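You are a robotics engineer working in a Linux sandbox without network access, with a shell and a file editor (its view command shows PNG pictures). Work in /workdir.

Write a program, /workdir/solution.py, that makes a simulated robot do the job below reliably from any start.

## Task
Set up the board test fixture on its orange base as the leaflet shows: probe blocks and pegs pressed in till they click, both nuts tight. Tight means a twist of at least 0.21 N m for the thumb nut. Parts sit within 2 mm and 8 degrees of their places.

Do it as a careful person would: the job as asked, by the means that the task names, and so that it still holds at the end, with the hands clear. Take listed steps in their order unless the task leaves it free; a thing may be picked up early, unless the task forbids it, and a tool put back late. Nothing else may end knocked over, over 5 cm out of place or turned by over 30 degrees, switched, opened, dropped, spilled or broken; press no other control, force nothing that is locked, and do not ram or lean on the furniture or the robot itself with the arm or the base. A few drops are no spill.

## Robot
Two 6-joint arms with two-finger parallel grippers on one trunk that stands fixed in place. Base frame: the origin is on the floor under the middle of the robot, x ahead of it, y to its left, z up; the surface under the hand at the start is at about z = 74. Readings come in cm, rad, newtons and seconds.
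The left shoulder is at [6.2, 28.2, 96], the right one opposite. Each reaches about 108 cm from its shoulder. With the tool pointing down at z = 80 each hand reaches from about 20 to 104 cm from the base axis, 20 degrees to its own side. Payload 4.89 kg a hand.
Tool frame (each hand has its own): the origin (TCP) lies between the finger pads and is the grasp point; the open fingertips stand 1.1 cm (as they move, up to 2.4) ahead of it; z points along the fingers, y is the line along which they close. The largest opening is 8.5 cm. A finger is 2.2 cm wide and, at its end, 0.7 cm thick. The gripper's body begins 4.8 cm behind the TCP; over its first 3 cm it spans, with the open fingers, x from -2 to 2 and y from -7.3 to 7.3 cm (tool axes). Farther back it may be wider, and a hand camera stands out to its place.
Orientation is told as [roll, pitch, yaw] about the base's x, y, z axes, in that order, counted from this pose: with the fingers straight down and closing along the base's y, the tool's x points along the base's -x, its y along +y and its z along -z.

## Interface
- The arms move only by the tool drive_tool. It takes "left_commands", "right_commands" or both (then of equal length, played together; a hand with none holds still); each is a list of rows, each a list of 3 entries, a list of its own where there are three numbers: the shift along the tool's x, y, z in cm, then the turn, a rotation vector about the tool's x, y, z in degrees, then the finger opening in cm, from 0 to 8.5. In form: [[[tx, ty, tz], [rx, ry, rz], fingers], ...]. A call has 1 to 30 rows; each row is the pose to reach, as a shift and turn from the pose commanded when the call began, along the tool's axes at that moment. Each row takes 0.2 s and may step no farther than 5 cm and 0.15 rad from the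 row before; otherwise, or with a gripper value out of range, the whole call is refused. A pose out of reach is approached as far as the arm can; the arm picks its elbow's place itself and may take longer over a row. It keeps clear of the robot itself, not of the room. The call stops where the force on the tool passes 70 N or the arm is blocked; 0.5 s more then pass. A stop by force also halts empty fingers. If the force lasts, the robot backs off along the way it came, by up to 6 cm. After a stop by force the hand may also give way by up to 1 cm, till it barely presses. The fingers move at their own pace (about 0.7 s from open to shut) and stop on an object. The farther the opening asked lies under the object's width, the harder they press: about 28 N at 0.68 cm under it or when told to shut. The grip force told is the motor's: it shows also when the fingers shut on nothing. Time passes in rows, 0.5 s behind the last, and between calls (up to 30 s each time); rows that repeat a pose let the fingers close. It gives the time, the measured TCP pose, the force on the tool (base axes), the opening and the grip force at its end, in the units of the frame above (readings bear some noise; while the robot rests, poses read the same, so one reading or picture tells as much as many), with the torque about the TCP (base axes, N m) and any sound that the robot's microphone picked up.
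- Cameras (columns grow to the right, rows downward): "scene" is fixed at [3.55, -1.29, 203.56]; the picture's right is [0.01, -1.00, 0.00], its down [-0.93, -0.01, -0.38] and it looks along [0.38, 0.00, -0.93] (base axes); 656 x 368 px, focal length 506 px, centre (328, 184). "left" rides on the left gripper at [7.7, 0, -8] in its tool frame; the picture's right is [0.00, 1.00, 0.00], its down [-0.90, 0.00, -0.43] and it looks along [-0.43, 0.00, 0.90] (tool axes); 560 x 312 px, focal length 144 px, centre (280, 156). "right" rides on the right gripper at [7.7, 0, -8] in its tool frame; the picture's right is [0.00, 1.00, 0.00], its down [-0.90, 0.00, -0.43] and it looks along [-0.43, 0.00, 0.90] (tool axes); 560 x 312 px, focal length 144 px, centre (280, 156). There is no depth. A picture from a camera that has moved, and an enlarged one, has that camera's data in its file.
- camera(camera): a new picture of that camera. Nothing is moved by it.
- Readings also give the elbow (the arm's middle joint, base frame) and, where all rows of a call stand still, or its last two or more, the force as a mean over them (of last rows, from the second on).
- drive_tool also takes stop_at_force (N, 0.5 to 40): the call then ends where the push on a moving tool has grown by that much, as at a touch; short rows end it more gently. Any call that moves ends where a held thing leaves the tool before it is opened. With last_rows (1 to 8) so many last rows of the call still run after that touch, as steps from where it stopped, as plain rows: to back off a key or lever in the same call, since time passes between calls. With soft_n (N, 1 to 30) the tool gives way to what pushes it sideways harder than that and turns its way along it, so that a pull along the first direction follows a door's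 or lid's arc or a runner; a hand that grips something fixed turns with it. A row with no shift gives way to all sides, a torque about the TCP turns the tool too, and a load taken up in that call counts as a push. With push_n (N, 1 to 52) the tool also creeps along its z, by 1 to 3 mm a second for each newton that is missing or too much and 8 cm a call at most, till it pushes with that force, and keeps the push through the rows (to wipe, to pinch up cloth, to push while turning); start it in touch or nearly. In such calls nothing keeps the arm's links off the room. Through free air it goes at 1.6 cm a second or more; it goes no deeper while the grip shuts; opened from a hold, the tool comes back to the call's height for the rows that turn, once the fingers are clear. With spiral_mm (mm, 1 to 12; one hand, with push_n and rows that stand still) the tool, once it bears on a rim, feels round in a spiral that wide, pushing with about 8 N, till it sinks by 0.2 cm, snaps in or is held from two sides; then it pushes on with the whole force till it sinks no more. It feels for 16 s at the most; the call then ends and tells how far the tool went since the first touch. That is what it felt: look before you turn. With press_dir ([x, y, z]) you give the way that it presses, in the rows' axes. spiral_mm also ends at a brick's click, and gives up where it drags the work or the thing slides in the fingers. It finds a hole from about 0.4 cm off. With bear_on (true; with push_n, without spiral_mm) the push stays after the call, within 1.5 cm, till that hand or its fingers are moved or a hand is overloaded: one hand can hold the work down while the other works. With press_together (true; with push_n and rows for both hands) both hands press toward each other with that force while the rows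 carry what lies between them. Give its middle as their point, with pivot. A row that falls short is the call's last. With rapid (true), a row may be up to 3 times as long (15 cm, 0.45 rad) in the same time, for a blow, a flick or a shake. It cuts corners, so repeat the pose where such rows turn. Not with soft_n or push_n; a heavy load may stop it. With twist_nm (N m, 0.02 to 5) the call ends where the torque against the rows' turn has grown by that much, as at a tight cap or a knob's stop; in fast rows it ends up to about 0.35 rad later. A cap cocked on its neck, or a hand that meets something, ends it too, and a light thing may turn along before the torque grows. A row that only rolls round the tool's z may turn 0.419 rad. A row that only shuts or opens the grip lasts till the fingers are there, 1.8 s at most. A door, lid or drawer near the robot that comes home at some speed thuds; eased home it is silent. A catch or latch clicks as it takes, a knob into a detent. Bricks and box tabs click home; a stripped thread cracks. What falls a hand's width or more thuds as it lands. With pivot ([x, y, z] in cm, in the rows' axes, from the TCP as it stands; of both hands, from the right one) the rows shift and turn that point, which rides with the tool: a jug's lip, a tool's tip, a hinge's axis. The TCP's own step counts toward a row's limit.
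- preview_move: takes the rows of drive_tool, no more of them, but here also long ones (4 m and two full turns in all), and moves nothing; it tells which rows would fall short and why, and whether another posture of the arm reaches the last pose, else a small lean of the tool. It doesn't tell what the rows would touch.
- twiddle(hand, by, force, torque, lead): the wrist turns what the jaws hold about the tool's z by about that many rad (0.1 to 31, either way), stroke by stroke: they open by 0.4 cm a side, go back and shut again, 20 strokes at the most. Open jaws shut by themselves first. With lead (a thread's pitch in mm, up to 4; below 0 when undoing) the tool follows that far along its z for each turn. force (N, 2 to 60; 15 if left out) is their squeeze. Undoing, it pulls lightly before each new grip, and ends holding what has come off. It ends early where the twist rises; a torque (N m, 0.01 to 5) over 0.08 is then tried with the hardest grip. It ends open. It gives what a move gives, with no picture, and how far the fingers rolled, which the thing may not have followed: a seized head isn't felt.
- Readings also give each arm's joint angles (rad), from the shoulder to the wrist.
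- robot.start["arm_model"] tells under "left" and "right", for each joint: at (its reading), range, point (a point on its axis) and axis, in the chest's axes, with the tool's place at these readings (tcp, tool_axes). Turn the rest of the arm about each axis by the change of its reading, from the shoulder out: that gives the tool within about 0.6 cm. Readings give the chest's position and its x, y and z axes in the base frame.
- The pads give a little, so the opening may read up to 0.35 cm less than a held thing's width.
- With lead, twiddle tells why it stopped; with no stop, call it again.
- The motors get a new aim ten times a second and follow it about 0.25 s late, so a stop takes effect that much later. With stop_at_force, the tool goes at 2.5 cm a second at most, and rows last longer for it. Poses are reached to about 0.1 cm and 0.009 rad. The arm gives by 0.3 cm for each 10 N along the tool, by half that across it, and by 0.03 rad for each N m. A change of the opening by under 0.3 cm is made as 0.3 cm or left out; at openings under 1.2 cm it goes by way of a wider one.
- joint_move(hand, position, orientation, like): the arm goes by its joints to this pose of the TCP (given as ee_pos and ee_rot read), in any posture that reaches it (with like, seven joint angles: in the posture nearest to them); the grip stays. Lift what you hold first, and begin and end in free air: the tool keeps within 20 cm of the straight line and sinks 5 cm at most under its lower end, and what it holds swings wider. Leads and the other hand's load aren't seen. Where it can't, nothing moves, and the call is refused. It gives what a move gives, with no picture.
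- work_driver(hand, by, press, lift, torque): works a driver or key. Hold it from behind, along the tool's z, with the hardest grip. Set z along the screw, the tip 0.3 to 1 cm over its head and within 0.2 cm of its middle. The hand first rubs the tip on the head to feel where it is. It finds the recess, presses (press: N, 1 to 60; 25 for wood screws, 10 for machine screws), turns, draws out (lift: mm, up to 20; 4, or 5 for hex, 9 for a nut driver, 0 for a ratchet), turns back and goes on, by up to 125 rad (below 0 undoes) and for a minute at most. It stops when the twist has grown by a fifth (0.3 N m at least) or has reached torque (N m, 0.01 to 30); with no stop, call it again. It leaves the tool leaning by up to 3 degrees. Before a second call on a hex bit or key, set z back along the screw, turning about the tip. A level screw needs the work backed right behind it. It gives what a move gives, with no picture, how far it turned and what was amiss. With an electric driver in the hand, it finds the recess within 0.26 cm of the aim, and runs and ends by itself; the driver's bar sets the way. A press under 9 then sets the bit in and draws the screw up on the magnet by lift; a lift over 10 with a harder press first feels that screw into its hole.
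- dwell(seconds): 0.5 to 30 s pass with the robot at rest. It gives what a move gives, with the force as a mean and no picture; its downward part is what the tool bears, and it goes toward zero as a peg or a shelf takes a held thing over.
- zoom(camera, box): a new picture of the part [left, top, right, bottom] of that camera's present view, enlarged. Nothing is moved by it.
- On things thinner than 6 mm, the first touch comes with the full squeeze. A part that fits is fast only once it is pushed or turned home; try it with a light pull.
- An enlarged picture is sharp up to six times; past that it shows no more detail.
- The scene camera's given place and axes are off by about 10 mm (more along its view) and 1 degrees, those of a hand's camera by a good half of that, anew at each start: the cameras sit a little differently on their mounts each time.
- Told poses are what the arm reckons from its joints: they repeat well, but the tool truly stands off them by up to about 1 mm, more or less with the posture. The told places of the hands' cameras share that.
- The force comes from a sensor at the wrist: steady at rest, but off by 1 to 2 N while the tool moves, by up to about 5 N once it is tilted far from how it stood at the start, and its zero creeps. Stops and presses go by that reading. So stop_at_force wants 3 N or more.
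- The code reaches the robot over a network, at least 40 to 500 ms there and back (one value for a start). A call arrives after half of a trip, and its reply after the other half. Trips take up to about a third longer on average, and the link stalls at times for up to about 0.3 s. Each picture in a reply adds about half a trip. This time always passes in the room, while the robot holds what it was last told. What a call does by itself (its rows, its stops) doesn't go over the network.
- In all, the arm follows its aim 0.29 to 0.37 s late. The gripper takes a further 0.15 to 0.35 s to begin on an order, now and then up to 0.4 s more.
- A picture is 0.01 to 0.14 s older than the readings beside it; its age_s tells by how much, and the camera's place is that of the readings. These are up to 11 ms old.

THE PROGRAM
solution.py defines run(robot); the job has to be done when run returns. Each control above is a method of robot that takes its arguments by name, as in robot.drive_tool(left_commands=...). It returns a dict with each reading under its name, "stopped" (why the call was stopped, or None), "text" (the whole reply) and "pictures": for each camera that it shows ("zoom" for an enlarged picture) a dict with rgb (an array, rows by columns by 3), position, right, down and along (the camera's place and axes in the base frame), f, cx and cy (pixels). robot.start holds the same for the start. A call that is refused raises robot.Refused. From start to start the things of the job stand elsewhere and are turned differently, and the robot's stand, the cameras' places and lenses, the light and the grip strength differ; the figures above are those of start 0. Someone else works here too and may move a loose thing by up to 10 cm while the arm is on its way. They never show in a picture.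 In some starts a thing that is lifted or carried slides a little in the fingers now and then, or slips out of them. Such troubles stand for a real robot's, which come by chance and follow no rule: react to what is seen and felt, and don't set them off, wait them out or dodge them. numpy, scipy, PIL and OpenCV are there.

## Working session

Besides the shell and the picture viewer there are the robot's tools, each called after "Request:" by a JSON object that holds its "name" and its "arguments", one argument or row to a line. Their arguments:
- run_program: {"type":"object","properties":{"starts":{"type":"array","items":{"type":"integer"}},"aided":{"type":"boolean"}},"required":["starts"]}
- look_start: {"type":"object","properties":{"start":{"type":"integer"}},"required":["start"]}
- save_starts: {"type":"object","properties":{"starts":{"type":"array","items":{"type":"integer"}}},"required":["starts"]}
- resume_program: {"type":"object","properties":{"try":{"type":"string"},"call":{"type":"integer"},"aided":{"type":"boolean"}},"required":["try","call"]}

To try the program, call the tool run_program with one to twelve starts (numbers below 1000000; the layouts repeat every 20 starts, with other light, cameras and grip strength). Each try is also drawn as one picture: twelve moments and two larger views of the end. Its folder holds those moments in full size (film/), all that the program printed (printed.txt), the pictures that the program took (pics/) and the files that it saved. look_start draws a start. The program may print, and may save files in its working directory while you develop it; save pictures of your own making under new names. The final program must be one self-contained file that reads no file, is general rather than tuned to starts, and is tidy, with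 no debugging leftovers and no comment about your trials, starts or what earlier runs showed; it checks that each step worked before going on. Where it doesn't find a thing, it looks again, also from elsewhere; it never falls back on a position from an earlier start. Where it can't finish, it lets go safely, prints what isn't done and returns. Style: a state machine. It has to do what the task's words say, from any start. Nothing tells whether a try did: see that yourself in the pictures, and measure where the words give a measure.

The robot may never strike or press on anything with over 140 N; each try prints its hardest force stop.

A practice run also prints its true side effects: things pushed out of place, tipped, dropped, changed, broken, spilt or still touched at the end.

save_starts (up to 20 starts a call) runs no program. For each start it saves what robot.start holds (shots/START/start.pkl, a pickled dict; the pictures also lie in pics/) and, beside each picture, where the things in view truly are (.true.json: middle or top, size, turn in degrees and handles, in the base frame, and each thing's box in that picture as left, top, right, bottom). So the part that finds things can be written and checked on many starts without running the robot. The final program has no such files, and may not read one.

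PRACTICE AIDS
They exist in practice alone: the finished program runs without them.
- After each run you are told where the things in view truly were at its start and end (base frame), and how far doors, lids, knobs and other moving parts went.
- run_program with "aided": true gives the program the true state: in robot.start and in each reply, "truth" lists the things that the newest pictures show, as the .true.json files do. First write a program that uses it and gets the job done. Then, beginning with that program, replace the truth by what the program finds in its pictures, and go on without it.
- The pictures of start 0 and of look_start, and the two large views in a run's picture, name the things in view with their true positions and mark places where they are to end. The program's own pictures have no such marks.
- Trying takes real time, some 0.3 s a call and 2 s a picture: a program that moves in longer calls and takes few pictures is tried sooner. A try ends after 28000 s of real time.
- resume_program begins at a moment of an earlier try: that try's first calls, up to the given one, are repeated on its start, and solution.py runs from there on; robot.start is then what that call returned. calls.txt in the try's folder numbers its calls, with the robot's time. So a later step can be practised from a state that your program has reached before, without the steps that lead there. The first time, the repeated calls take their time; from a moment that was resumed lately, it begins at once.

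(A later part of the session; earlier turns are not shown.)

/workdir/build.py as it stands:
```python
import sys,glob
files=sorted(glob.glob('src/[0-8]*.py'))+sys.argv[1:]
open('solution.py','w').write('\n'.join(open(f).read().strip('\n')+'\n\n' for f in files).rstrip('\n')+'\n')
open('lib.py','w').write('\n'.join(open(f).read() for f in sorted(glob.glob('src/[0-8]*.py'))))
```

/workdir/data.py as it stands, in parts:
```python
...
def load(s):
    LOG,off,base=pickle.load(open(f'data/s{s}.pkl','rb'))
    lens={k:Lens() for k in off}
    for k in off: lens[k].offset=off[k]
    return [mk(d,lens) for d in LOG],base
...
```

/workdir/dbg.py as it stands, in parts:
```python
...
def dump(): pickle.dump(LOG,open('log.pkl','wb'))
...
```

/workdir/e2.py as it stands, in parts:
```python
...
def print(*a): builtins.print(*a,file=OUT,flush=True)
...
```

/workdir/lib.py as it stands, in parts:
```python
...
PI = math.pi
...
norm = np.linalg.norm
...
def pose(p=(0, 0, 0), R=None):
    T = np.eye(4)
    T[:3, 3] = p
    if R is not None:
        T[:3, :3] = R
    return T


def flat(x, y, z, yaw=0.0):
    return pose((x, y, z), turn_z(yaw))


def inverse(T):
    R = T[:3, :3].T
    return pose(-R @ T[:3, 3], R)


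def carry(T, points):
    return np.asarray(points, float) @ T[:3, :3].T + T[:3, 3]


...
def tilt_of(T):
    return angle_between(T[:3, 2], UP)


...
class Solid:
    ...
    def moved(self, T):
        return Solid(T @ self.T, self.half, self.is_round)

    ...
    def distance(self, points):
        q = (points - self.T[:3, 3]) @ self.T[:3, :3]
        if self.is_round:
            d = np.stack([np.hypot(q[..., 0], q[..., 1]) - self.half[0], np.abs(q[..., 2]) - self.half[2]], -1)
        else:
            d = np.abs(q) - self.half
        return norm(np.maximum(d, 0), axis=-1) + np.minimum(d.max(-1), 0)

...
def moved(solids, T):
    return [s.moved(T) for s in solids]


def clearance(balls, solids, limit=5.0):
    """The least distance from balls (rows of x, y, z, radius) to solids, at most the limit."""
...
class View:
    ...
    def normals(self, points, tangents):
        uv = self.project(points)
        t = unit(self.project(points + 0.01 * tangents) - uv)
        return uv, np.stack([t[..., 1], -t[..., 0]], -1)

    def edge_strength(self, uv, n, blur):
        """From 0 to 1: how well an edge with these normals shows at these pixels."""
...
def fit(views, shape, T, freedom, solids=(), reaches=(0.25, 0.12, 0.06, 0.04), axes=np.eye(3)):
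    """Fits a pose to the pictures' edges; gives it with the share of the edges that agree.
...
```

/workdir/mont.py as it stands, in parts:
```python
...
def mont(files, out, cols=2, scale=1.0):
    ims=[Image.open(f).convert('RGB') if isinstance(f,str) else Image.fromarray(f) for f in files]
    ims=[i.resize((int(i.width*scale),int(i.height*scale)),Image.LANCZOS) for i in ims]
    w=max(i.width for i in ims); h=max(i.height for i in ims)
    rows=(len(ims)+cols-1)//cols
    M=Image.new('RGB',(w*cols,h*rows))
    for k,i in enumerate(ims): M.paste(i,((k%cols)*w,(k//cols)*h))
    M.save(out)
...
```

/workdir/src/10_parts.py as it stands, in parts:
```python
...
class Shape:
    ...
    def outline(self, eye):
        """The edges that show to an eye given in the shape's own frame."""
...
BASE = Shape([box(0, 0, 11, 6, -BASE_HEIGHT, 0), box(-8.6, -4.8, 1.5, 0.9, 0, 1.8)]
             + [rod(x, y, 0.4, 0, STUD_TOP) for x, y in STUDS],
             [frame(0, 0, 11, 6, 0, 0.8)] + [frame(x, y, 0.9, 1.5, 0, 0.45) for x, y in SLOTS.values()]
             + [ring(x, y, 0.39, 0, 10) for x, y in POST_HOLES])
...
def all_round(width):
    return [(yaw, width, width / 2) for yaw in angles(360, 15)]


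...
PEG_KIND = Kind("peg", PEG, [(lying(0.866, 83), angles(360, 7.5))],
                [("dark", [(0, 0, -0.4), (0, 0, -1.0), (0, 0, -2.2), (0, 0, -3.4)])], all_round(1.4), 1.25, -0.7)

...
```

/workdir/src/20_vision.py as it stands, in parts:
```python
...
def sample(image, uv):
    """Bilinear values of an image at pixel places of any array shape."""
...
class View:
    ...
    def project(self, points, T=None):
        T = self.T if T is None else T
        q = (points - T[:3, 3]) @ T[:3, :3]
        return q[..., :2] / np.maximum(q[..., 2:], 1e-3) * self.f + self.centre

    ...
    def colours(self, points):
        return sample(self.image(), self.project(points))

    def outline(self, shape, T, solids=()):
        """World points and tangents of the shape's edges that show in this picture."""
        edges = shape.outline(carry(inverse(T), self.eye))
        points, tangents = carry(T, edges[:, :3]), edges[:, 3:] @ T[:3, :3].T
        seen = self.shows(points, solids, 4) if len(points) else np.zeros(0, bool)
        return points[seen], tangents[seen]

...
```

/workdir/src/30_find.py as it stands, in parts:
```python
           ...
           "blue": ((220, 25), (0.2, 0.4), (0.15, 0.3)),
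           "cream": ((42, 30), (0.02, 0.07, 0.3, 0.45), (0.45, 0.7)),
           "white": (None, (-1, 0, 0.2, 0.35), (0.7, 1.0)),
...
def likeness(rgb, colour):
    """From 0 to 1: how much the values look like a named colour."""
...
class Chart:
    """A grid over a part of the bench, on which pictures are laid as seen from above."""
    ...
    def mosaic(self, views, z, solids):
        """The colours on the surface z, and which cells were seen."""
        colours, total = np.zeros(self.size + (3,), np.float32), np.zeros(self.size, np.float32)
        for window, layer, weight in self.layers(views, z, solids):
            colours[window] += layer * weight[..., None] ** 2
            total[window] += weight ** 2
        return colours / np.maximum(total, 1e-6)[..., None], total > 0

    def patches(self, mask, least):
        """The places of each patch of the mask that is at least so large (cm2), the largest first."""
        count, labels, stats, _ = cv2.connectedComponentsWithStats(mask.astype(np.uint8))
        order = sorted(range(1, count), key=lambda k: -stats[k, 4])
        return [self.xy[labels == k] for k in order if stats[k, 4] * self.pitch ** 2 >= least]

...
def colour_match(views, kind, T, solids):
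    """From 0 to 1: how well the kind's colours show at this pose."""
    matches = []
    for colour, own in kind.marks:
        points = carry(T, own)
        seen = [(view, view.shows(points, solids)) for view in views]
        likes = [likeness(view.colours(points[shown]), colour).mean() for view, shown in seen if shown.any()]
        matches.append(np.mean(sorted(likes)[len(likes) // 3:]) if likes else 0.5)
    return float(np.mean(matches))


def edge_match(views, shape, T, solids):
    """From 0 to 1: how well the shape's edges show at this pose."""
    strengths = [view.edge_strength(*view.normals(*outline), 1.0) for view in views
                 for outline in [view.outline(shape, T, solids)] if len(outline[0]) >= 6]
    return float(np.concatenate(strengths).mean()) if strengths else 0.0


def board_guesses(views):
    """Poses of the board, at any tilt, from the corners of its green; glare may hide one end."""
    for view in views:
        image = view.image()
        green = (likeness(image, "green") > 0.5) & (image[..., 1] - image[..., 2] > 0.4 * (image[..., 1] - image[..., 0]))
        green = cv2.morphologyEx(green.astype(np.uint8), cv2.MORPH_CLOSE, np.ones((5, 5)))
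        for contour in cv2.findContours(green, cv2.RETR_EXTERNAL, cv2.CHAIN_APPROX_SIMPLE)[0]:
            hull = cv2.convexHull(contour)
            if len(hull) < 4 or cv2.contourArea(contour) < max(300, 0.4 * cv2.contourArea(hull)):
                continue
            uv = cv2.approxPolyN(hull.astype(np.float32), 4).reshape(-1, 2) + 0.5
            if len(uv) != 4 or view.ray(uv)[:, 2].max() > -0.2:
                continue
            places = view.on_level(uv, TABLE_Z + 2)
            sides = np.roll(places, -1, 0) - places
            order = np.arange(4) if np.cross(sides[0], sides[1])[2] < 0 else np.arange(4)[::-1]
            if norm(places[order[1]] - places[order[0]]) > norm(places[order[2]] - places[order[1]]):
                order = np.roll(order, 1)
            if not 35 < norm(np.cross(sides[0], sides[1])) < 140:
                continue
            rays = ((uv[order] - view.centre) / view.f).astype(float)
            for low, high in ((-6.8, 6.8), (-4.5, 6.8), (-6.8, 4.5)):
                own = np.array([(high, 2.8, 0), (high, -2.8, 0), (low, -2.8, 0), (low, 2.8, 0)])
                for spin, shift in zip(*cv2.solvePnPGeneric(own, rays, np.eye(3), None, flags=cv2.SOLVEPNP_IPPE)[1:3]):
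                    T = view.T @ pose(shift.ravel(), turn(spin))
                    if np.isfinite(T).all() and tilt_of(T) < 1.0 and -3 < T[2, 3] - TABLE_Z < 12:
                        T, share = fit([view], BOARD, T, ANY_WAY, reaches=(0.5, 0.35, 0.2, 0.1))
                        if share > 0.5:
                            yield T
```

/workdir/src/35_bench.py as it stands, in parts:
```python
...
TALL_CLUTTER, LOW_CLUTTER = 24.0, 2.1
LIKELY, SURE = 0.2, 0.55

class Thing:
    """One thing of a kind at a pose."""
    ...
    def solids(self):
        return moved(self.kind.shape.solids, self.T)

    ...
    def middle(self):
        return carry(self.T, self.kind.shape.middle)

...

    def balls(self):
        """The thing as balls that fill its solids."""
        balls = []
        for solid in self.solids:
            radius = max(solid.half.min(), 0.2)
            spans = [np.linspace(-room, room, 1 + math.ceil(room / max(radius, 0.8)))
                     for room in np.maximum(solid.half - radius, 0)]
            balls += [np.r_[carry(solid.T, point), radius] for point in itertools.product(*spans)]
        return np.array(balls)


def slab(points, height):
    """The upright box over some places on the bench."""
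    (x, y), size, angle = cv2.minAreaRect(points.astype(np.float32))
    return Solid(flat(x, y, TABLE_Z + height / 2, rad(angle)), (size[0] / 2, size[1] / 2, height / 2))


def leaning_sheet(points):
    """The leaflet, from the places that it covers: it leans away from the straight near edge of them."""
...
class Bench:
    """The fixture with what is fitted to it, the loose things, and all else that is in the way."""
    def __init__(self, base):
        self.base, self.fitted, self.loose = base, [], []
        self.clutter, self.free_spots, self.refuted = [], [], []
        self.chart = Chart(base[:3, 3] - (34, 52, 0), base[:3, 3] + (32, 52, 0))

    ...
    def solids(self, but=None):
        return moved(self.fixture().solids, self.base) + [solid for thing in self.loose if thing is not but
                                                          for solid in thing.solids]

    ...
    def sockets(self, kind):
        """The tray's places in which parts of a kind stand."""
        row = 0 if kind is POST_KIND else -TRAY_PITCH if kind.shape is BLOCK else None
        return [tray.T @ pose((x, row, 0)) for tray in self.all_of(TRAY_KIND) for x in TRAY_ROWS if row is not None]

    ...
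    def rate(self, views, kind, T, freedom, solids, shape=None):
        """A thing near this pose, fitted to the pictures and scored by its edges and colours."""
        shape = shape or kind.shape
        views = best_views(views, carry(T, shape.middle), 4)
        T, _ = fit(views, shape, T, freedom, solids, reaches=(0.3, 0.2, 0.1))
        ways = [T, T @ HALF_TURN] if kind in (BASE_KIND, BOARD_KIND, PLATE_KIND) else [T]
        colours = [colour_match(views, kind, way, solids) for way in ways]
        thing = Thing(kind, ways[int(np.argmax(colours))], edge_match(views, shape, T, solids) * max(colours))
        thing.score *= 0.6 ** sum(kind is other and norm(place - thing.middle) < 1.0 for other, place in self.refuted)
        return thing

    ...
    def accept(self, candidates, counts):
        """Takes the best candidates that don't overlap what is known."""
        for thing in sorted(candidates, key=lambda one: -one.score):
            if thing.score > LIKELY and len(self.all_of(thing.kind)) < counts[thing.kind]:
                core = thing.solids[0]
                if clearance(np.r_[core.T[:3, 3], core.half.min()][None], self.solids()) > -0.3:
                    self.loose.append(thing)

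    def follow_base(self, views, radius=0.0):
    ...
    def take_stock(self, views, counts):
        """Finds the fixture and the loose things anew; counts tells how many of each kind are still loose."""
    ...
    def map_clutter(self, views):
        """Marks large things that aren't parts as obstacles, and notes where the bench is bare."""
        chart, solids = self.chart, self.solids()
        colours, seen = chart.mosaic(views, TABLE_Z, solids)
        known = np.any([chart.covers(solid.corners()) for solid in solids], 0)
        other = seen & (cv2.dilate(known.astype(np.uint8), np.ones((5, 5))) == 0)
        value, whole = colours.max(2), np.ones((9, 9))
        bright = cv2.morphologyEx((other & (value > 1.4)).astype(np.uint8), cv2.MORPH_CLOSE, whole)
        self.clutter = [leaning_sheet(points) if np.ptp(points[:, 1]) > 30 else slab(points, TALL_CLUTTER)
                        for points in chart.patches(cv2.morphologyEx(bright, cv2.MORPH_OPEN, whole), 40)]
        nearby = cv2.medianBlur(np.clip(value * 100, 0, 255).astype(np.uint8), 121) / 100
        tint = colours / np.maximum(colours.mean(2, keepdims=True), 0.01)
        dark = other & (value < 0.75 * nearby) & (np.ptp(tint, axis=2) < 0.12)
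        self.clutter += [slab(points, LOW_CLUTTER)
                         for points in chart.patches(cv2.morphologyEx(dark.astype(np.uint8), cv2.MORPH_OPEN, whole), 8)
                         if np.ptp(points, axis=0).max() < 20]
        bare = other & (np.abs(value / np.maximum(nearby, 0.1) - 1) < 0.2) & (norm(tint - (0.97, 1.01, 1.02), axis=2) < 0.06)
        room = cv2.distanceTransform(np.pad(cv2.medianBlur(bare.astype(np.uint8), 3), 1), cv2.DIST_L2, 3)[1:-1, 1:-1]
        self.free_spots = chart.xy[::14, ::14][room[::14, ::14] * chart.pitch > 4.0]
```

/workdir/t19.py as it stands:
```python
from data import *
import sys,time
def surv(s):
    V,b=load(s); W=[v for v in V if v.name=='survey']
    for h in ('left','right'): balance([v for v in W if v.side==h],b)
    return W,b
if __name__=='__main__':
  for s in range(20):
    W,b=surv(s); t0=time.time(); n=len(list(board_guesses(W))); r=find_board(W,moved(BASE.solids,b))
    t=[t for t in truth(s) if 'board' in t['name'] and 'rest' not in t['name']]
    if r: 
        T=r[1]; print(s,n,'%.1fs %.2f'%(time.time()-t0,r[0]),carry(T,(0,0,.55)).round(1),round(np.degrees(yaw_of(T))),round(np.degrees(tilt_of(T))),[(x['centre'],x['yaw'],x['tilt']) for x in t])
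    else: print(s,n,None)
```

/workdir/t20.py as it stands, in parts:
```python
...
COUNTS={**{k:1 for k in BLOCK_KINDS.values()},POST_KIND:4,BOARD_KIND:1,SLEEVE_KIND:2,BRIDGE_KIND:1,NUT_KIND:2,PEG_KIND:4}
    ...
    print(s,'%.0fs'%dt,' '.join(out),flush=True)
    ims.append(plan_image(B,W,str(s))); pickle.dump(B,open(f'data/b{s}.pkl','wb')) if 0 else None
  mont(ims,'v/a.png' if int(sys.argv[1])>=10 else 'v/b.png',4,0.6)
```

View /workdir/v/a.png

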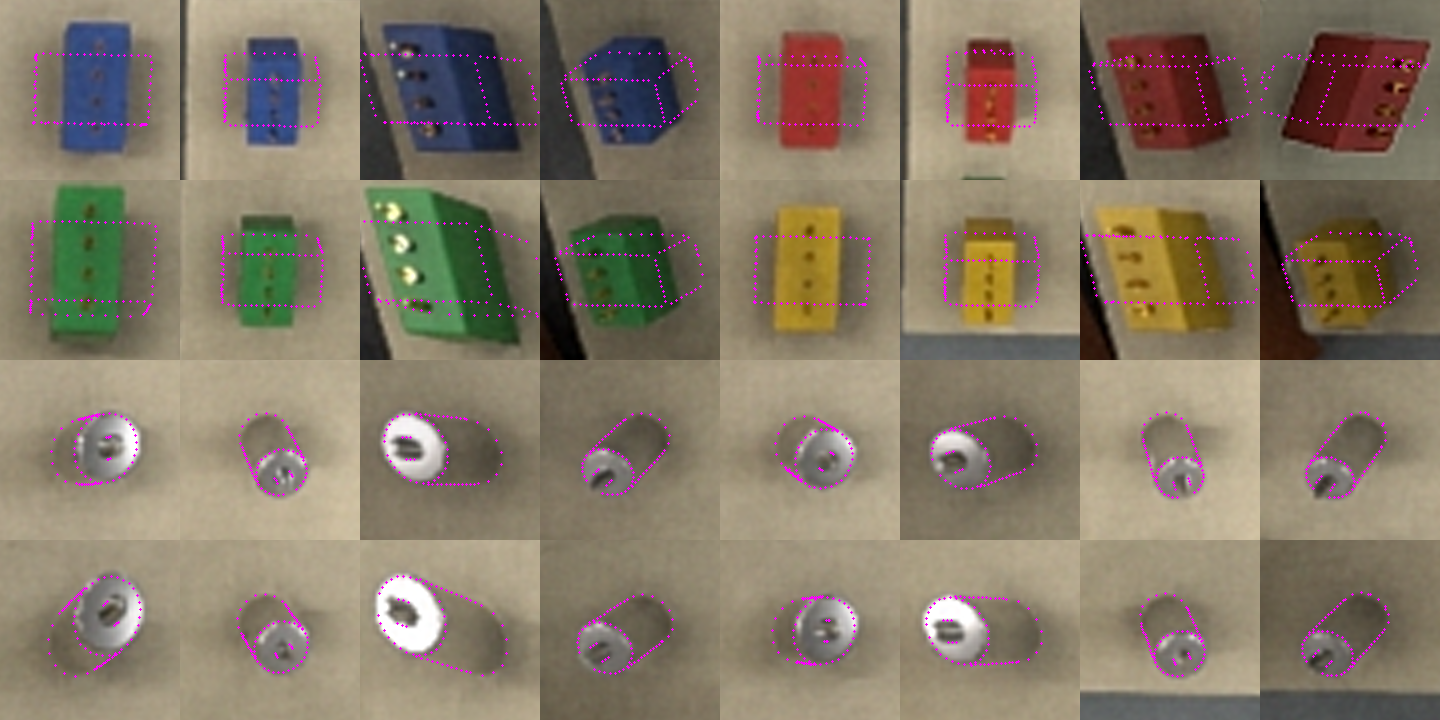

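```bash
cd /workdir && python - <<'E'
p='src/35_bench.py'; s=open(p).read()
s=s.replace("[tray.T @ pose((x, row, 0)) for tray","[tray.T @ flat(x, row, 0, PI / 2) for tray")
s=s.replace('''        T, _ = fit(views, shape, T, freedom, solids, reaches=(0.3, 0.2, 0.1))''','''        T, share = fit(views, shape, T, freedom, solids, reaches=(0.3, 0.2, 0.1))''')
s=s.replace('''        thing.score *= 0.6''','''        thing.parts = (share, edge_match(views, shape, T, solids), max(colours))
        thing.score *= 0.6''')
open(p,'w').write(s)
E
python build.py
cat > t22.py <<'E'
from t20 import *
import collections
R=[]
for s in map(int,sys.argv[2:]):
    W,b=surv(s); B=Bench(b); acc=B.accept; allc=[]
    def accept(c,counts): allc.extend(c); acc(c,counts)
    B.accept=accept; B.take_stock(W,COUNTS)
    for t in allc:
        near=[o for o in B.loose if o.kind is t.kind and norm(o.middle-t.middle)<2.0]
        tag='T' if any(o is t for o in B.loose) else 'dup' if near else 'F'
        over=[o.kind.name for o in B.loose if o is not t and min(s_.distance(t.middle[None])[0] for s_ in o.solids)<0.8]
        R.append((s,t.kind.name,tag,*t.parts,round(np.degrees(tilt_of(t.T))),t.middle-b[:3,3],over))
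pickle.dump(R,open(sys.argv[1],'wb'))
E
(OMP_NUM_THREADS=1 python t22.py /tmp/r1.pkl 0 1 2 3 4 5 6 7 8 9 &  OMP_NUM_THREADS=1 python t22.py /tmp/r2.pkl 10 11 12 13 14 15 16 17 18 19; wait)
cat > t23.py <<'E'
import pickle,numpy as np
R=pickle.load(open('/tmp/r1.pkl','rb'))+pickle.load(open('/tmp/r2.pkl','rb'))
f=lambda r: f"{r[0]}:{r[3]:.2f}/{r[4]:.2f}/{r[5]:.2f}t{r[6]}{''.join('@'+o[:3] for o in r[8])}"
sc=lambda r: r[3]*r[4]*r[5]
for k in sorted({r[1] for r in R}):
    T=sorted([r for r in R if r[1]==k and r[2]=='T'],key=sc); F=sorted([r for r in R if r[1]==k and r[2]=='F'],key=sc)[::-1]
    print(k,len(T),'\n  T',' '.join(map(f,T[:5])),'..',f(T[len(T)//2]),'\n  F',' '.join(map(f,F[:6])))
E
python t23.py
```

```text
blue block 20 
  T 14:0.73/0.65/1.00t0@tra 19:0.74/0.65/1.00t0@tra 9:0.81/0.62/1.00t0@tra 4:0.83/0.62/1.00t0@tra 5:0.80/0.66/1.00t0@tra .. 7:0.87/0.67/1.00t0@tra 
  F 19:0.89/0.61/0.00t0@tra@yel 19:0.89/0.65/0.00t0@tra@gre 19:0.92/0.67/0.00t0@tra@red 18:0.92/0.62/0.00t0@tra@yel 18:0.83/0.65/0.00t0@tra@gre 18:0.87/0.67/0.00t0@tra@red
board 20 
  T 13:0.91/0.65/1.00t28 17:0.92/0.67/1.00t0 19:0.94/0.66/1.00t0 10:0.94/0.70/1.00t16 11:0.91/0.74/1.00t33 .. 15:0.94/0.75/1.00t27 
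  F 19:0.79/0.65/0.92t53 19:0.72/0.61/0.99t53 19:0.63/0.58/1.00t51 0:0.62/0.66/0.88t57 6:0.56/0.57/1.00t54 3:0.64/0.60/0.83t54
bridge 20 
  T 17:0.61/0.76/1.00t0 6:0.75/0.82/1.00t0 7:0.81/0.86/1.00t0 1:0.86/0.86/1.00t0 8:0.88/0.86/1.00t0 .. 9:0.95/0.87/1.00t0 
  F 11:0.57/0.48/1.00t0@bri 19:0.56/0.48/0.96t0@bri 9:0.52/0.49/1.00t0@bri 3:0.53/0.45/1.00t0@bri 18:0.49/0.48/1.00t0@bri 14:0.51/0.46/0.97t0@bri
green block 20 
  T 11:0.72/0.63/1.00t0@tra 0:0.82/0.62/0.99t0@tra 4:0.88/0.59/1.00t0@tra 14:0.79/0.66/1.00t0@tra 1:0.85/0.62/1.00t0@tra .. 6:0.88/0.64/0.98t0@tra 
  F 19:0.89/0.61/0.00t0@tra@yel 19:0.92/0.67/0.00t0@tra@red 19:0.74/0.65/0.00t0@tra@blu 18:0.92/0.62/0.00t0@tra@yel 18:0.87/0.67/0.00t0@tra@red 18:0.90/0.66/0.00t0@tra@blu
nut 40 
  T 6:0.74/0.78/0.50t0 19:0.86/0.80/0.50t0 17:0.90/0.79/0.50t0 15:0.90/0.80/0.50t0 14:0.94/0.80/0.50t0 .. 16:0.91/0.79/1.00t0 
  F 1:0.57/0.46/1.00t90@yel 5:0.53/0.45/1.00t0@tra@yel 14:0.49/0.45/1.00t0@tra@yel 17:0.52/0.42/1.00t0@tra@yel 18:0.47/0.44/1.00t0@tra@yel 19:0.45/0.44/1.00t0@tra@yel
peg 80 
  T 7:0.37/0.41/1.00t83 1:0.76/0.46/1.00t83 5:0.74/0.52/1.00t83 1:0.79/0.49/1.00t83 6:0.69/0.57/1.00t83 .. 15:0.86/0.59/1.00t83 
  F 2:0.61/0.38/1.00t83 15:0.46/0.48/1.00t83 8:0.60/0.36/1.00t83 2:0.55/0.38/1.00t83@tra 18:0.47/0.45/1.00t83 1:0.46/0.45/1.00t83
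plate 20 
  T 19:0.68/0.45/1.00t0 17:0.69/0.45/1.00t0 12:0.78/0.49/0.83t0 0:0.71/0.46/1.00t0 9:0.72/0.49/1.00t0 .. 16:0.79/0.48/1.00t0 
  F 4:1.00/0.75/0.50t0 19:0.80/0.62/0.75t0 7:1.00/0.75/0.50t0 18:1.00/0.73/0.50t0 1:1.00/0.73/0.50t0 6:1.00/0.72/0.50t0
post 80 
  T 2:0.67/0.45/1.00t0 3:0.71/0.44/1.00t0 2:0.68/0.48/1.00t0 9:0.75/0.46/1.00t0 4:0.76/0.47/1.00t0 .. 14:0.85/0.50/1.00t0 
  F 2:0.71/0.47/1.00t90@tra@red 13:0.63/0.50/1.00t90@tra@red 11:0.67/0.45/1.00t90@tra@red 4:0.54/0.53/1.00t90@sle 18:0.61/0.47/1.00t90@tra@red 13:0.61/0.47/1.00t90@tra@blu
red block 20 
  T 4:0.80/0.61/0.98t0@tra 12:0.80/0.67/0.96t0@tra 7:0.82/0.68/0.94t0@tra 3:0.85/0.62/0.98t0@tra 14:0.82/0.67/0.95t0@tra .. 18:0.87/0.67/0.97t0@tra 
  F 19:0.89/0.61/0.00t0@tra@yel 19:0.89/0.65/0.00t0@tra@gre 19:0.74/0.65/0.00t0@tra@blu 18:0.92/0.62/0.00t0@tra@yel 18:0.83/0.65/0.00t0@tra@gre 18:0.90/0.66/0.00t0@tra@blu
sleeve 40 
  T 19:0.52/0.50/1.00t90 11:0.96/0.75/0.50t0 16:0.76/0.60/1.00t0 7:0.79/0.58/1.00t0 8:0.82/0.68/0.83t0 .. 1:0.93/0.66/1.00t0 
  F 19:0.70/0.38/0.98t90 13:0.43/0.35/0.75t90 19:0.42/0.33/0.79t0 2:0.46/0.34/0.62t0 13:0.38/0.25/1.00t0 5:0.39/0.31/0.79t0
tray 20 
  T 15:0.78/0.80/1.00t0 4:0.83/0.78/1.00t0 2:0.78/0.83/1.00t0 19:0.83/0.81/1.00t0 1:0.85/0.80/1.00t0 .. 18:0.91/0.81/1.00t0 
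  F 2:0.63/0.57/1.00t0@tra 13:0.65/0.54/1.00t0@tra 10:0.63/0.54/1.00t0@tra 17:0.63/0.54/1.00t0@tra 5:0.62/0.55/1.00t0@tra 9:0.62/0.53/1.00t0@tra
yellow block 20 
  T 4:0.84/0.56/1.00t0@tra 16:0.83/0.59/1.00t0@tra 9:0.84/0.59/1.00t0@tra 5:0.82/0.61/1.00t0@tra 14:0.85/0.62/1.00t0@tra .. 13:0.93/0.62/1.00t0@tra 
  F 19:0.89/0.65/0.00t0@tra@gre 19:0.92/0.67/0.00t0@tra@red 19:0.74/0.65/0.00t0@tra@blu 18:0.83/0.65/0.00t0@tra@gre 18:0.87/0.67/0.00t0@tra@red 18:0.90/0.66/0.00t0@tra@blu
```

```bash
cd /workdir && python - <<'E'
p='src/35_bench.py'; s=open(p).read()
s=s.replace('''        thing = Thing(kind, ways[int(np.argmax(colours))], edge_match(views, shape, T, solids) * max(colours))
''','''        score = math.sqrt(share * edge_match(views, shape, T, solids)) * max(colours)
        thing = Thing(kind, ways[int(np.argmax(colours))], score)
''')
s=s.replace("LIKELY, SURE = 0.2, 0.55","LIKELY, SURE = 0.28, 0.52")
s=s.replace('''                core = thing.solids[0]
                if clearance(np.r_[core.T[:3, 3], core.half.min()][None], self.solids()) > -0.3:
                    self.loose.append(thing)
''','''                if clearance(thing.balls(1), self.solids()) > -0.45:
                    self.loose.append(thing)
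''')
s=s.replace('''    def balls(self):
        """The thing as balls that fill its solids."""
        balls = []
        for solid in self.solids:''','''    def balls(self, count=None):
        """The thing's first so many solids as balls that fill them."""
        balls = []
        for solid in self.solids[:count]:''')
open(p,'w').write(s)
p='src/30_find.py'; s=open(p).read()
s=s.replace("sorted(likes)[len(likes) // 3:]","sorted(likes)[len(likes) // 2:]")
a=s.index('def edge_match'); b=s.index('def board_guesses')
s=s[:a]+'''def edge_match(views, shape, T, solids):
    """From 0 to 1: how well the shape's edges show at this pose; less where most of them are out of sight."""
    strengths, in_sight = [], 0.0
    for view in views:
        points, tangents = view.outline(shape, T, solids)
        if len(points) >= 6:
            strengths.append(view.edge_strength(*view.normals(points, tangents), 1.0))
            in_sight = max(in_sight, len(points) / len(shape.outline(carry(inverse(T), view.eye))))
    return float(np.concatenate(strengths).mean()) * min(1.0, in_sight / 0.6) ** 2 if strengths else 0.0


'''+s[b:]
s=s.replace('''           "cream":''','''           "reddish": ((3, 20), (0.1, 0.3), (0.1, 0.2)),
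           "cream":''')
open(p,'w').write(s)
p='src/10_parts.py'; s=open(p).read()
s=s.replace('''[("dark", [(0, 0, -0.4), (0, 0, -1.0), (0, 0, -2.2), (0, 0, -3.4)])], all_round(1.4), 1.25, -0.7)''','''[("dark", [(0, 0, -0.4), (0, 0, -1.0)]), ("dark", [(0, 0, -2.2), (0, 0, -3.4)]), ("reddish", [(0, 0, -4.8)])],
                all_round(1.4), 1.25, -0.7)''')
open(p,'w').write(s)
E
python build.py; sed -i 's/^sc=lambda.*/sc=lambda r: (r[3]*r[4])**.5*r[5]/; s/if r\[1\]==k and r\[2\]==.F.\]/if r[1]==k and r[2]=="F" and not set(r[8])-{"tray","plate"}]/' t23.py
time (OMP_NUM_THREADS=1 python t22.py /tmp/r1.pkl 0 1 2 3 4 5 6 7 8 9 &  OMP_NUM_THREADS=1 python t22.py /tmp/r2.pkl 10 11 12 13 14 15 16 17 18 19; wait); python t23.py | grep -A2 -E '^(nut|peg|plate|post|sleeve)'
```

```text
nut 40 
  T 6:0.60/0.44/1.00t90 8:0.80/0.76/1.00t0 8:0.86/0.74/1.00t0 14:0.86/0.76/1.00t0 7:0.88/0.76/1.00t0 .. 10:0.94/0.79/1.00t0 
  F 9:0.24/0.30/0.30t0 6:0.26/0.23/0.01t90 18:0.40/0.30/0.00t0 17:0.42/0.31/0.00t0 17:0.46/0.29/0.00t0 16:0.46/0.32/0.00t0
peg 80 
  T 7:0.53/0.43/1.00t83 1:0.76/0.46/1.00t83 5:0.74/0.52/1.00t83 1:0.79/0.49/1.00t83 6:0.69/0.57/1.00t83 .. 15:0.86/0.59/1.00t83 
  F 12:0.60/0.40/0.66t83 2:0.61/0.38/0.67t83 15:0.46/0.48/0.67t83 8:0.60/0.36/0.67t83 2:0.55/0.38/0.67t83@tra 18:0.47/0.45/0.67t83
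plate 20 
  T 12:0.78/0.49/0.87t0 19:0.68/0.45/1.00t0 17:0.69/0.45/1.00t0 0:0.71/0.46/1.00t0 9:0.72/0.49/1.00t0 .. 14:0.74/0.52/1.00t0 
  F 19:0.80/0.50/0.75t0 3:1.00/0.47/0.50t0 19:0.96/0.45/0.50t0 17:0.45/0.32/0.83t0@pla 9:0.31/0.37/0.88t0 3:0.41/0.31/0.79t0@pla
post 80 
  T 2:0.67/0.45/1.00t0 3:0.71/0.44/1.00t0 2:0.68/0.48/1.00t0 9:0.75/0.46/1.00t0 4:0.76/0.47/1.00t0 .. 14:0.85/0.50/1.00t0 
  F 
--
sleeve 40 
  T 19:0.52/0.50/1.00t90 16:0.76/0.60/1.00t0 7:0.79/0.58/1.00t0 17:0.89/0.55/1.00t0 1:0.84/0.61/1.00t0 .. 9:0.94/0.66/1.00t0 
  F 19:0.70/0.38/0.98t90 13:0.38/0.25/1.00t0 19:0.42/0.23/1.00t0 19:0.42/0.33/0.79t0 13:0.43/0.35/0.75t90 0:0.35/0.25/0.94t0
real	2m1.026s
user	3m59.967s
sys	0m0.411s
```

```bash
cd /workdir && OMP_NUM_THREADS=1 python t20.py 1 2 7 8 12 13 17 19 | cut -c1-220
```

```text
1 11s tra 82/52 pla 62/25 red 73/00 yel 74/00 blu 77/00 gre 72/00 pos 67,66,66,63/00 boa 83/40 sle 78,71/23 bri 86/41 nut 87,82/42 peg 74,70,62,59/30
2 12s tra 80/59 pla 63/15 red 73/00 yel 78/00 blu 76/00 gre 75/00 pos 63,62,57,54/00 boa 83/34 sle 83,77/28 bri 88/45 nut 87,85/42 peg 75,72,70,69/31
7 12s tra 83/52 pla 61/18 red 71/00 yel 76/00 blu 76/00 gre 72/00 pos 66,64,63,61/00 boa 85/29 sle 81,67/23 bri 83/47 nut 84,81/39 peg 74,73,70,47/25
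8 12s tra 89/49 pla 62/15 red 74/00 yel 78/00 blu 78/00 gre 76/00 pos 69,68,66,61/00 boa 82/30 sle 77,74/23 bri 87/42 nut 79,78/42 peg 73,72,66,65/30
12 12s tra 84/50 pla 54/21 red 71/00 yel 74/00 blu 75/00 gre 74/00 pos 70,67,65,62/00 boa 85/34 sle 80,79/17 bri 90/43 nut 89,86/42 peg 71,70,70,67/32
13 12s tra 88/59 pla 63/22 red 72/00 yel 75/00 blu 78/00 gre 73/00 pos 64,63,62,62/00 boa 76/28 sle 83,83/30 bri 92/43 nut 92,89/40 peg 74,72,70,70/28
17 12s tra 86/58 pla 55/31 red 76/00 yel 77/00 blu 76/00 gre 81/00 pos 70,67,67,66/00 boa 78/34 sle 71,70/22 bri 67/38 nut 86,84/46 peg 75,74,73,73/26
19 13s tra 81/53 pla 55/47 red 78/00 yel 73/00 blu 69/00 gre 76/00 pos 67,64,64,61/00 boa 78/71 sle 76,50/50 bri 89/49 nut 85,83/44 peg 73,72,72,71/18
```

View /workdir/v/b.png

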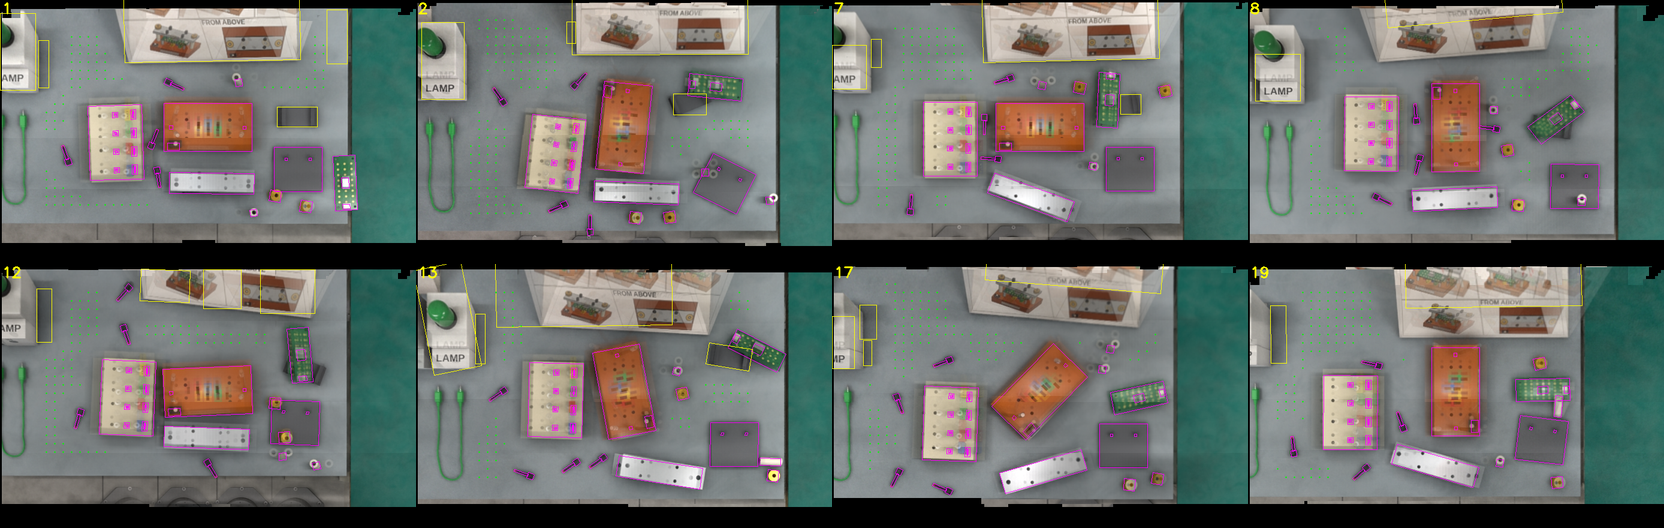

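```bash
cd /workdir && cat > t24.py <<'E'
from t20 import *
ims=[]
for s in range(20):
    W,b=surv(s); ch=Bench(b).chart; col,seen=ch.mosaic(W,74.0,moved(BASE.solids,b))
    v=col.max(2); warm=col[...,0]/np.maximum(col[...,2],.01)
    m=np.dstack([(v>1.2)&(warm>1.0),(v>1.35)&(warm>1.0),(v>1.2)&(warm<=1.0)]).astype(np.uint8)*255
    im=m[::-1,::-1].copy(); cv2.putText(im,str(s),(3,422),0,1.2,(255,255,255),2); ims.append(im)
mont(ims,'v/a.png',5,0.42)
E
python t24.py
```

```text
(no output)
```

View /workdir/v/a.png

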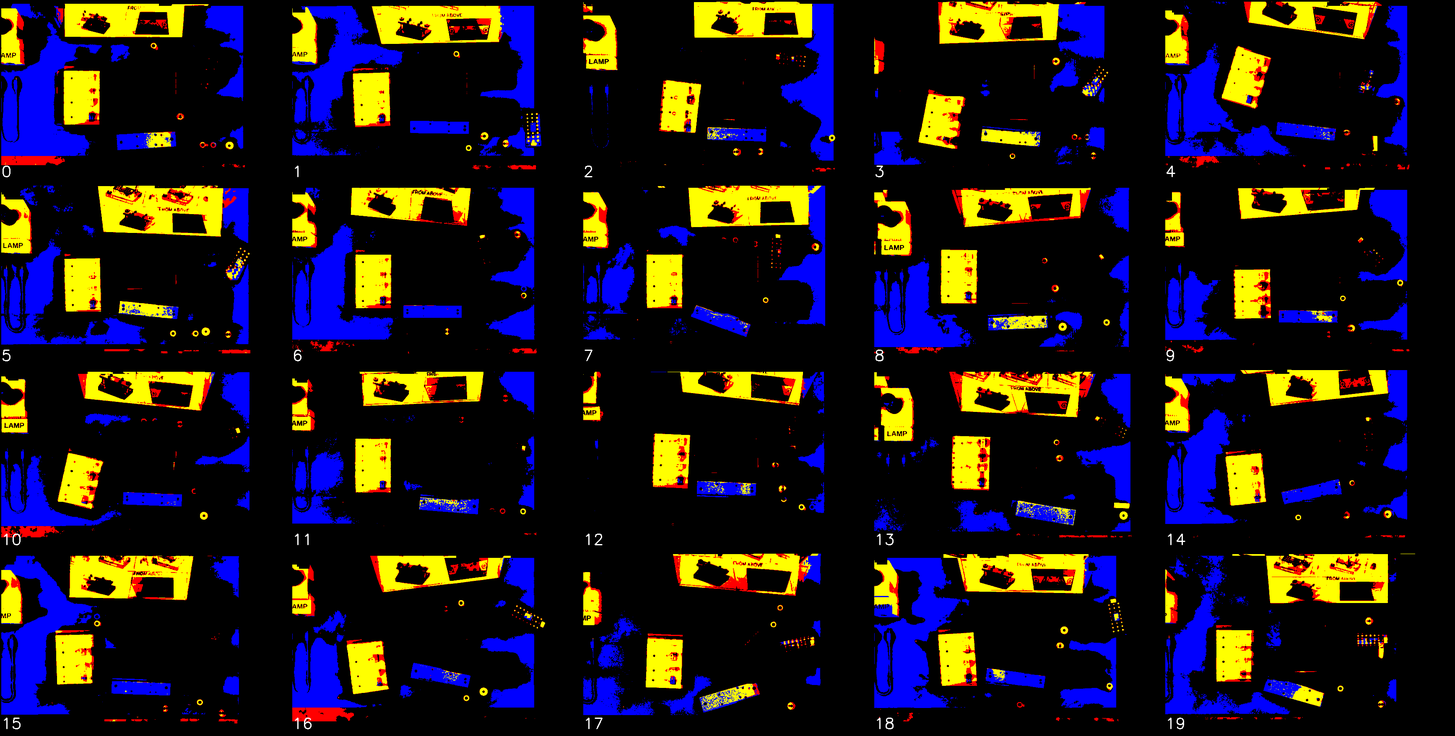

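```bash
cd /workdir && python - <<'E'
p='src/35_bench.py'; s=open(p).read()
a=s.index("        value, whole = colours.max(2)"); b=s.index("        nearby =")
s=s[:a]+'''        value, whole = colours.max(2), np.ones((9, 9))
        white = other & ((value > 1.6) | ((value > 1.15) & (colours[..., 0] > colours[..., 2])))
        white = cv2.morphologyEx(cv2.medianBlur(white.astype(np.uint8), 3), cv2.MORPH_CLOSE, whole)
        self.clutter = [leaning_sheet(points) if np.ptp(points[:, 1]) > 30 else slab(points, TALL_CLUTTER)
                        for points in chart.patches(white, 30) if points[:, 0].mean() > self.base[0, 3]]
'''+s[b:]
s=s.replace("Chart(base[:3, 3] - (34, 52, 0), base[:3, 3] + (32, 52, 0))","Chart(base[:3, 3] - (32, 48, 0), base[:3, 3] + (32, 58, 0))")
s=s.replace("        thing.parts = (share, edge_match(views, shape, T, solids), max(colours))\n","")
open(p,'w').write(s)
p='src/30_find.py'; s=open(p).read()
s=s.replace('''        likes = [likeness(view.colours(points[shown]), colour).mean() for view, shown in seen if shown.any()]
''','''        likes = [np.maximum(likeness(view.colours(points[shown]), colour), 0.7 * view.glares(points[shown])).mean()
                 for view, shown in seen if shown.any()]
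''')
open(p,'w').write(s)
p='src/20_vision.py'; s=open(p).read()
s=s.replace('''    def outline(self, shape''','''    def glares(self, points):
        return sample(self.rgb, self.project(points)).max(-1) > 248

    def outline(self, shape''')
open(p,'w').write(s)
E
python build.py; sed -i "s/pickle.dump(B,open(f'data\/b{s}.pkl','wb')) if 0 else None/pickle.dump(dict(base=B.base,loose=[(t.kind.name,t.T,t.score) for t in B.loose],clutter=[(c.T,c.half) for c in B.clutter],free=B.free_spots),open(f'data\/b{s}.pkl','wb'))/; s/,4,0.6)/,5,0.46)/" t20.py
(OMP_NUM_THREADS=1 python t20.py 0 1 2 3 4 5 6 7 8 9 > /tmp/a.txt 2>&1 &  OMP_NUM_THREADS=1 python t20.py 10 11 12 13 14 15 16 17 18 19 > /tmp/b.txt 2>&1; wait); cat /tmp/a.txt /tmp/b.txt | sed 's/red.*pos/pos/'; python -c "
import cv2,numpy as np
cv2.imwrite('v/c.png',np.vstack([cv2.imread('v/b.png'),cv2.imread('v/a.png')]))"
```

```text
0 10s tra 87/55 pla 57/13 pos 69,68,67,65/00 boa 84/64 sle 81,80/29 bri 92/41 nut 88,86/42 peg 73,72,72,71/23
1 10s tra 82/52 pla 62/15 pos 67,66,66,63/00 boa 82/40 sle 77,72/24 bri 86/38 nut 87,82/45 peg 74,70,61,59/30
2 12s tra 81/55 pla 63/15 pos 63,62,56,54/00 boa 83/35 sle 83,77/21 bri 88/44 nut 87,85/41 peg 75,72,70,69/30
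3 11s tra 84/51 pla 59/34 pos 62,62,62,56/00 boa 85/61 sle 85,83/26 bri 93/48 nut 87,86/39 peg 70,69,67,67/29
4 11s tra 80/49 pla 60/26 pos 65,65,61,59/00 boa 83/42 sle 85,80/23 bri 91/42 nut 87,85/38 peg 70,70,69,68/28
5 12s tra 87/58 pla 63/15 pos 69,67,66,63/00 boa 84/37 sle 78,74/28 bri 91/41 nut 85,83/48 peg 72,72,70,61/30
6 12s tra 89/56 pla 61/38 pos 69,68,66,66/00 boa 84/56 sle 86,77/24 bri 78/38 nut 86,64/42 peg 76,70,62,61/28
7 12s tra 83/52 pla 56/32 pos 66,64,63,61/00 boa 85/29 sle 81,67/23 bri 82/47 nut 84,82/44 peg 74,73,70,48/26
8 12s tra 89/49 pla 62/15 pos 69,68,66,61/00 boa 82/30 sle 78,74/14 bri 86/42 nut 80,77/42 peg 73,72,66,66/24
9 12s tra 89/57 pla 59/20 pos 66,66,61,58/00 boa 85/35 sle 78,77/23 bri 90/49 nut 86,85/40 peg 70,69,68,67/27
10 11s tra 89/58 pla 61/18 pos 69,68,66,64/00 boa 80/31 sle 77,75/24 bri 91/42 nut 86,82/37 peg 75,74,70,65/26
11 10s tra 86/55 pla 62/10 pos 68,68,68,64/00 boa 81/56 sle 84,77/27 bri 94/51 nut 86,86/42 peg 75,74,72,70/20
12 12s tra 85/49 pla 53/15 pos 70,67,64,62/00 boa 85/34 sle 80,79/18 bri 90/43 nut 89,86/42 peg 71,70,70,68/31
13 12s tra 88/59 pla 63/22 pos 64,64,62,62/00 boa 76/28 sle 83,82/29 bri 92/44 nut 92,89/41 peg 73,72,71,70/27
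14 11s tra 84/54 pla 64/19 pos 66,65,64,59/00 boa 85/31 sle 84,80/23 bri 88/48 nut 86,80/42 peg 73,72,72,67/24
15 11s tra 78/50 pla 65/24 pos 66,62,61,59/00 boa 83/34 sle 82,78/26 bri 93/44 nut 86,84/43 peg 72,72,71,68/31
16 11s tra 82/51 pla 61/13 pos 64,64,63,63/00 boa 83/37 sle 77,66/25 bri 90/44 nut 84,82/38 peg 70,69,68,67/26
17 12s tra 86/58 pla 55/33 pos 70,67,67,66/00 boa 78/36 sle 71,70/21 bri 66/37 nut 86,85/43 peg 75,74,73,73/30
18 12s tra 83/54 pla 62/33 pos 68,68,62,61/00 boa 83/35 sle 84,79/20 bri 88/48 nut 88,87/44 peg 75,74,74,72/30
19 13s tra 81/53 pla 55/33 pos 67,64,64,61/00 boa 78/71 sle 76,53/44 bri 89/49 nut 86,83/43 peg 73,72,72,70/28
```

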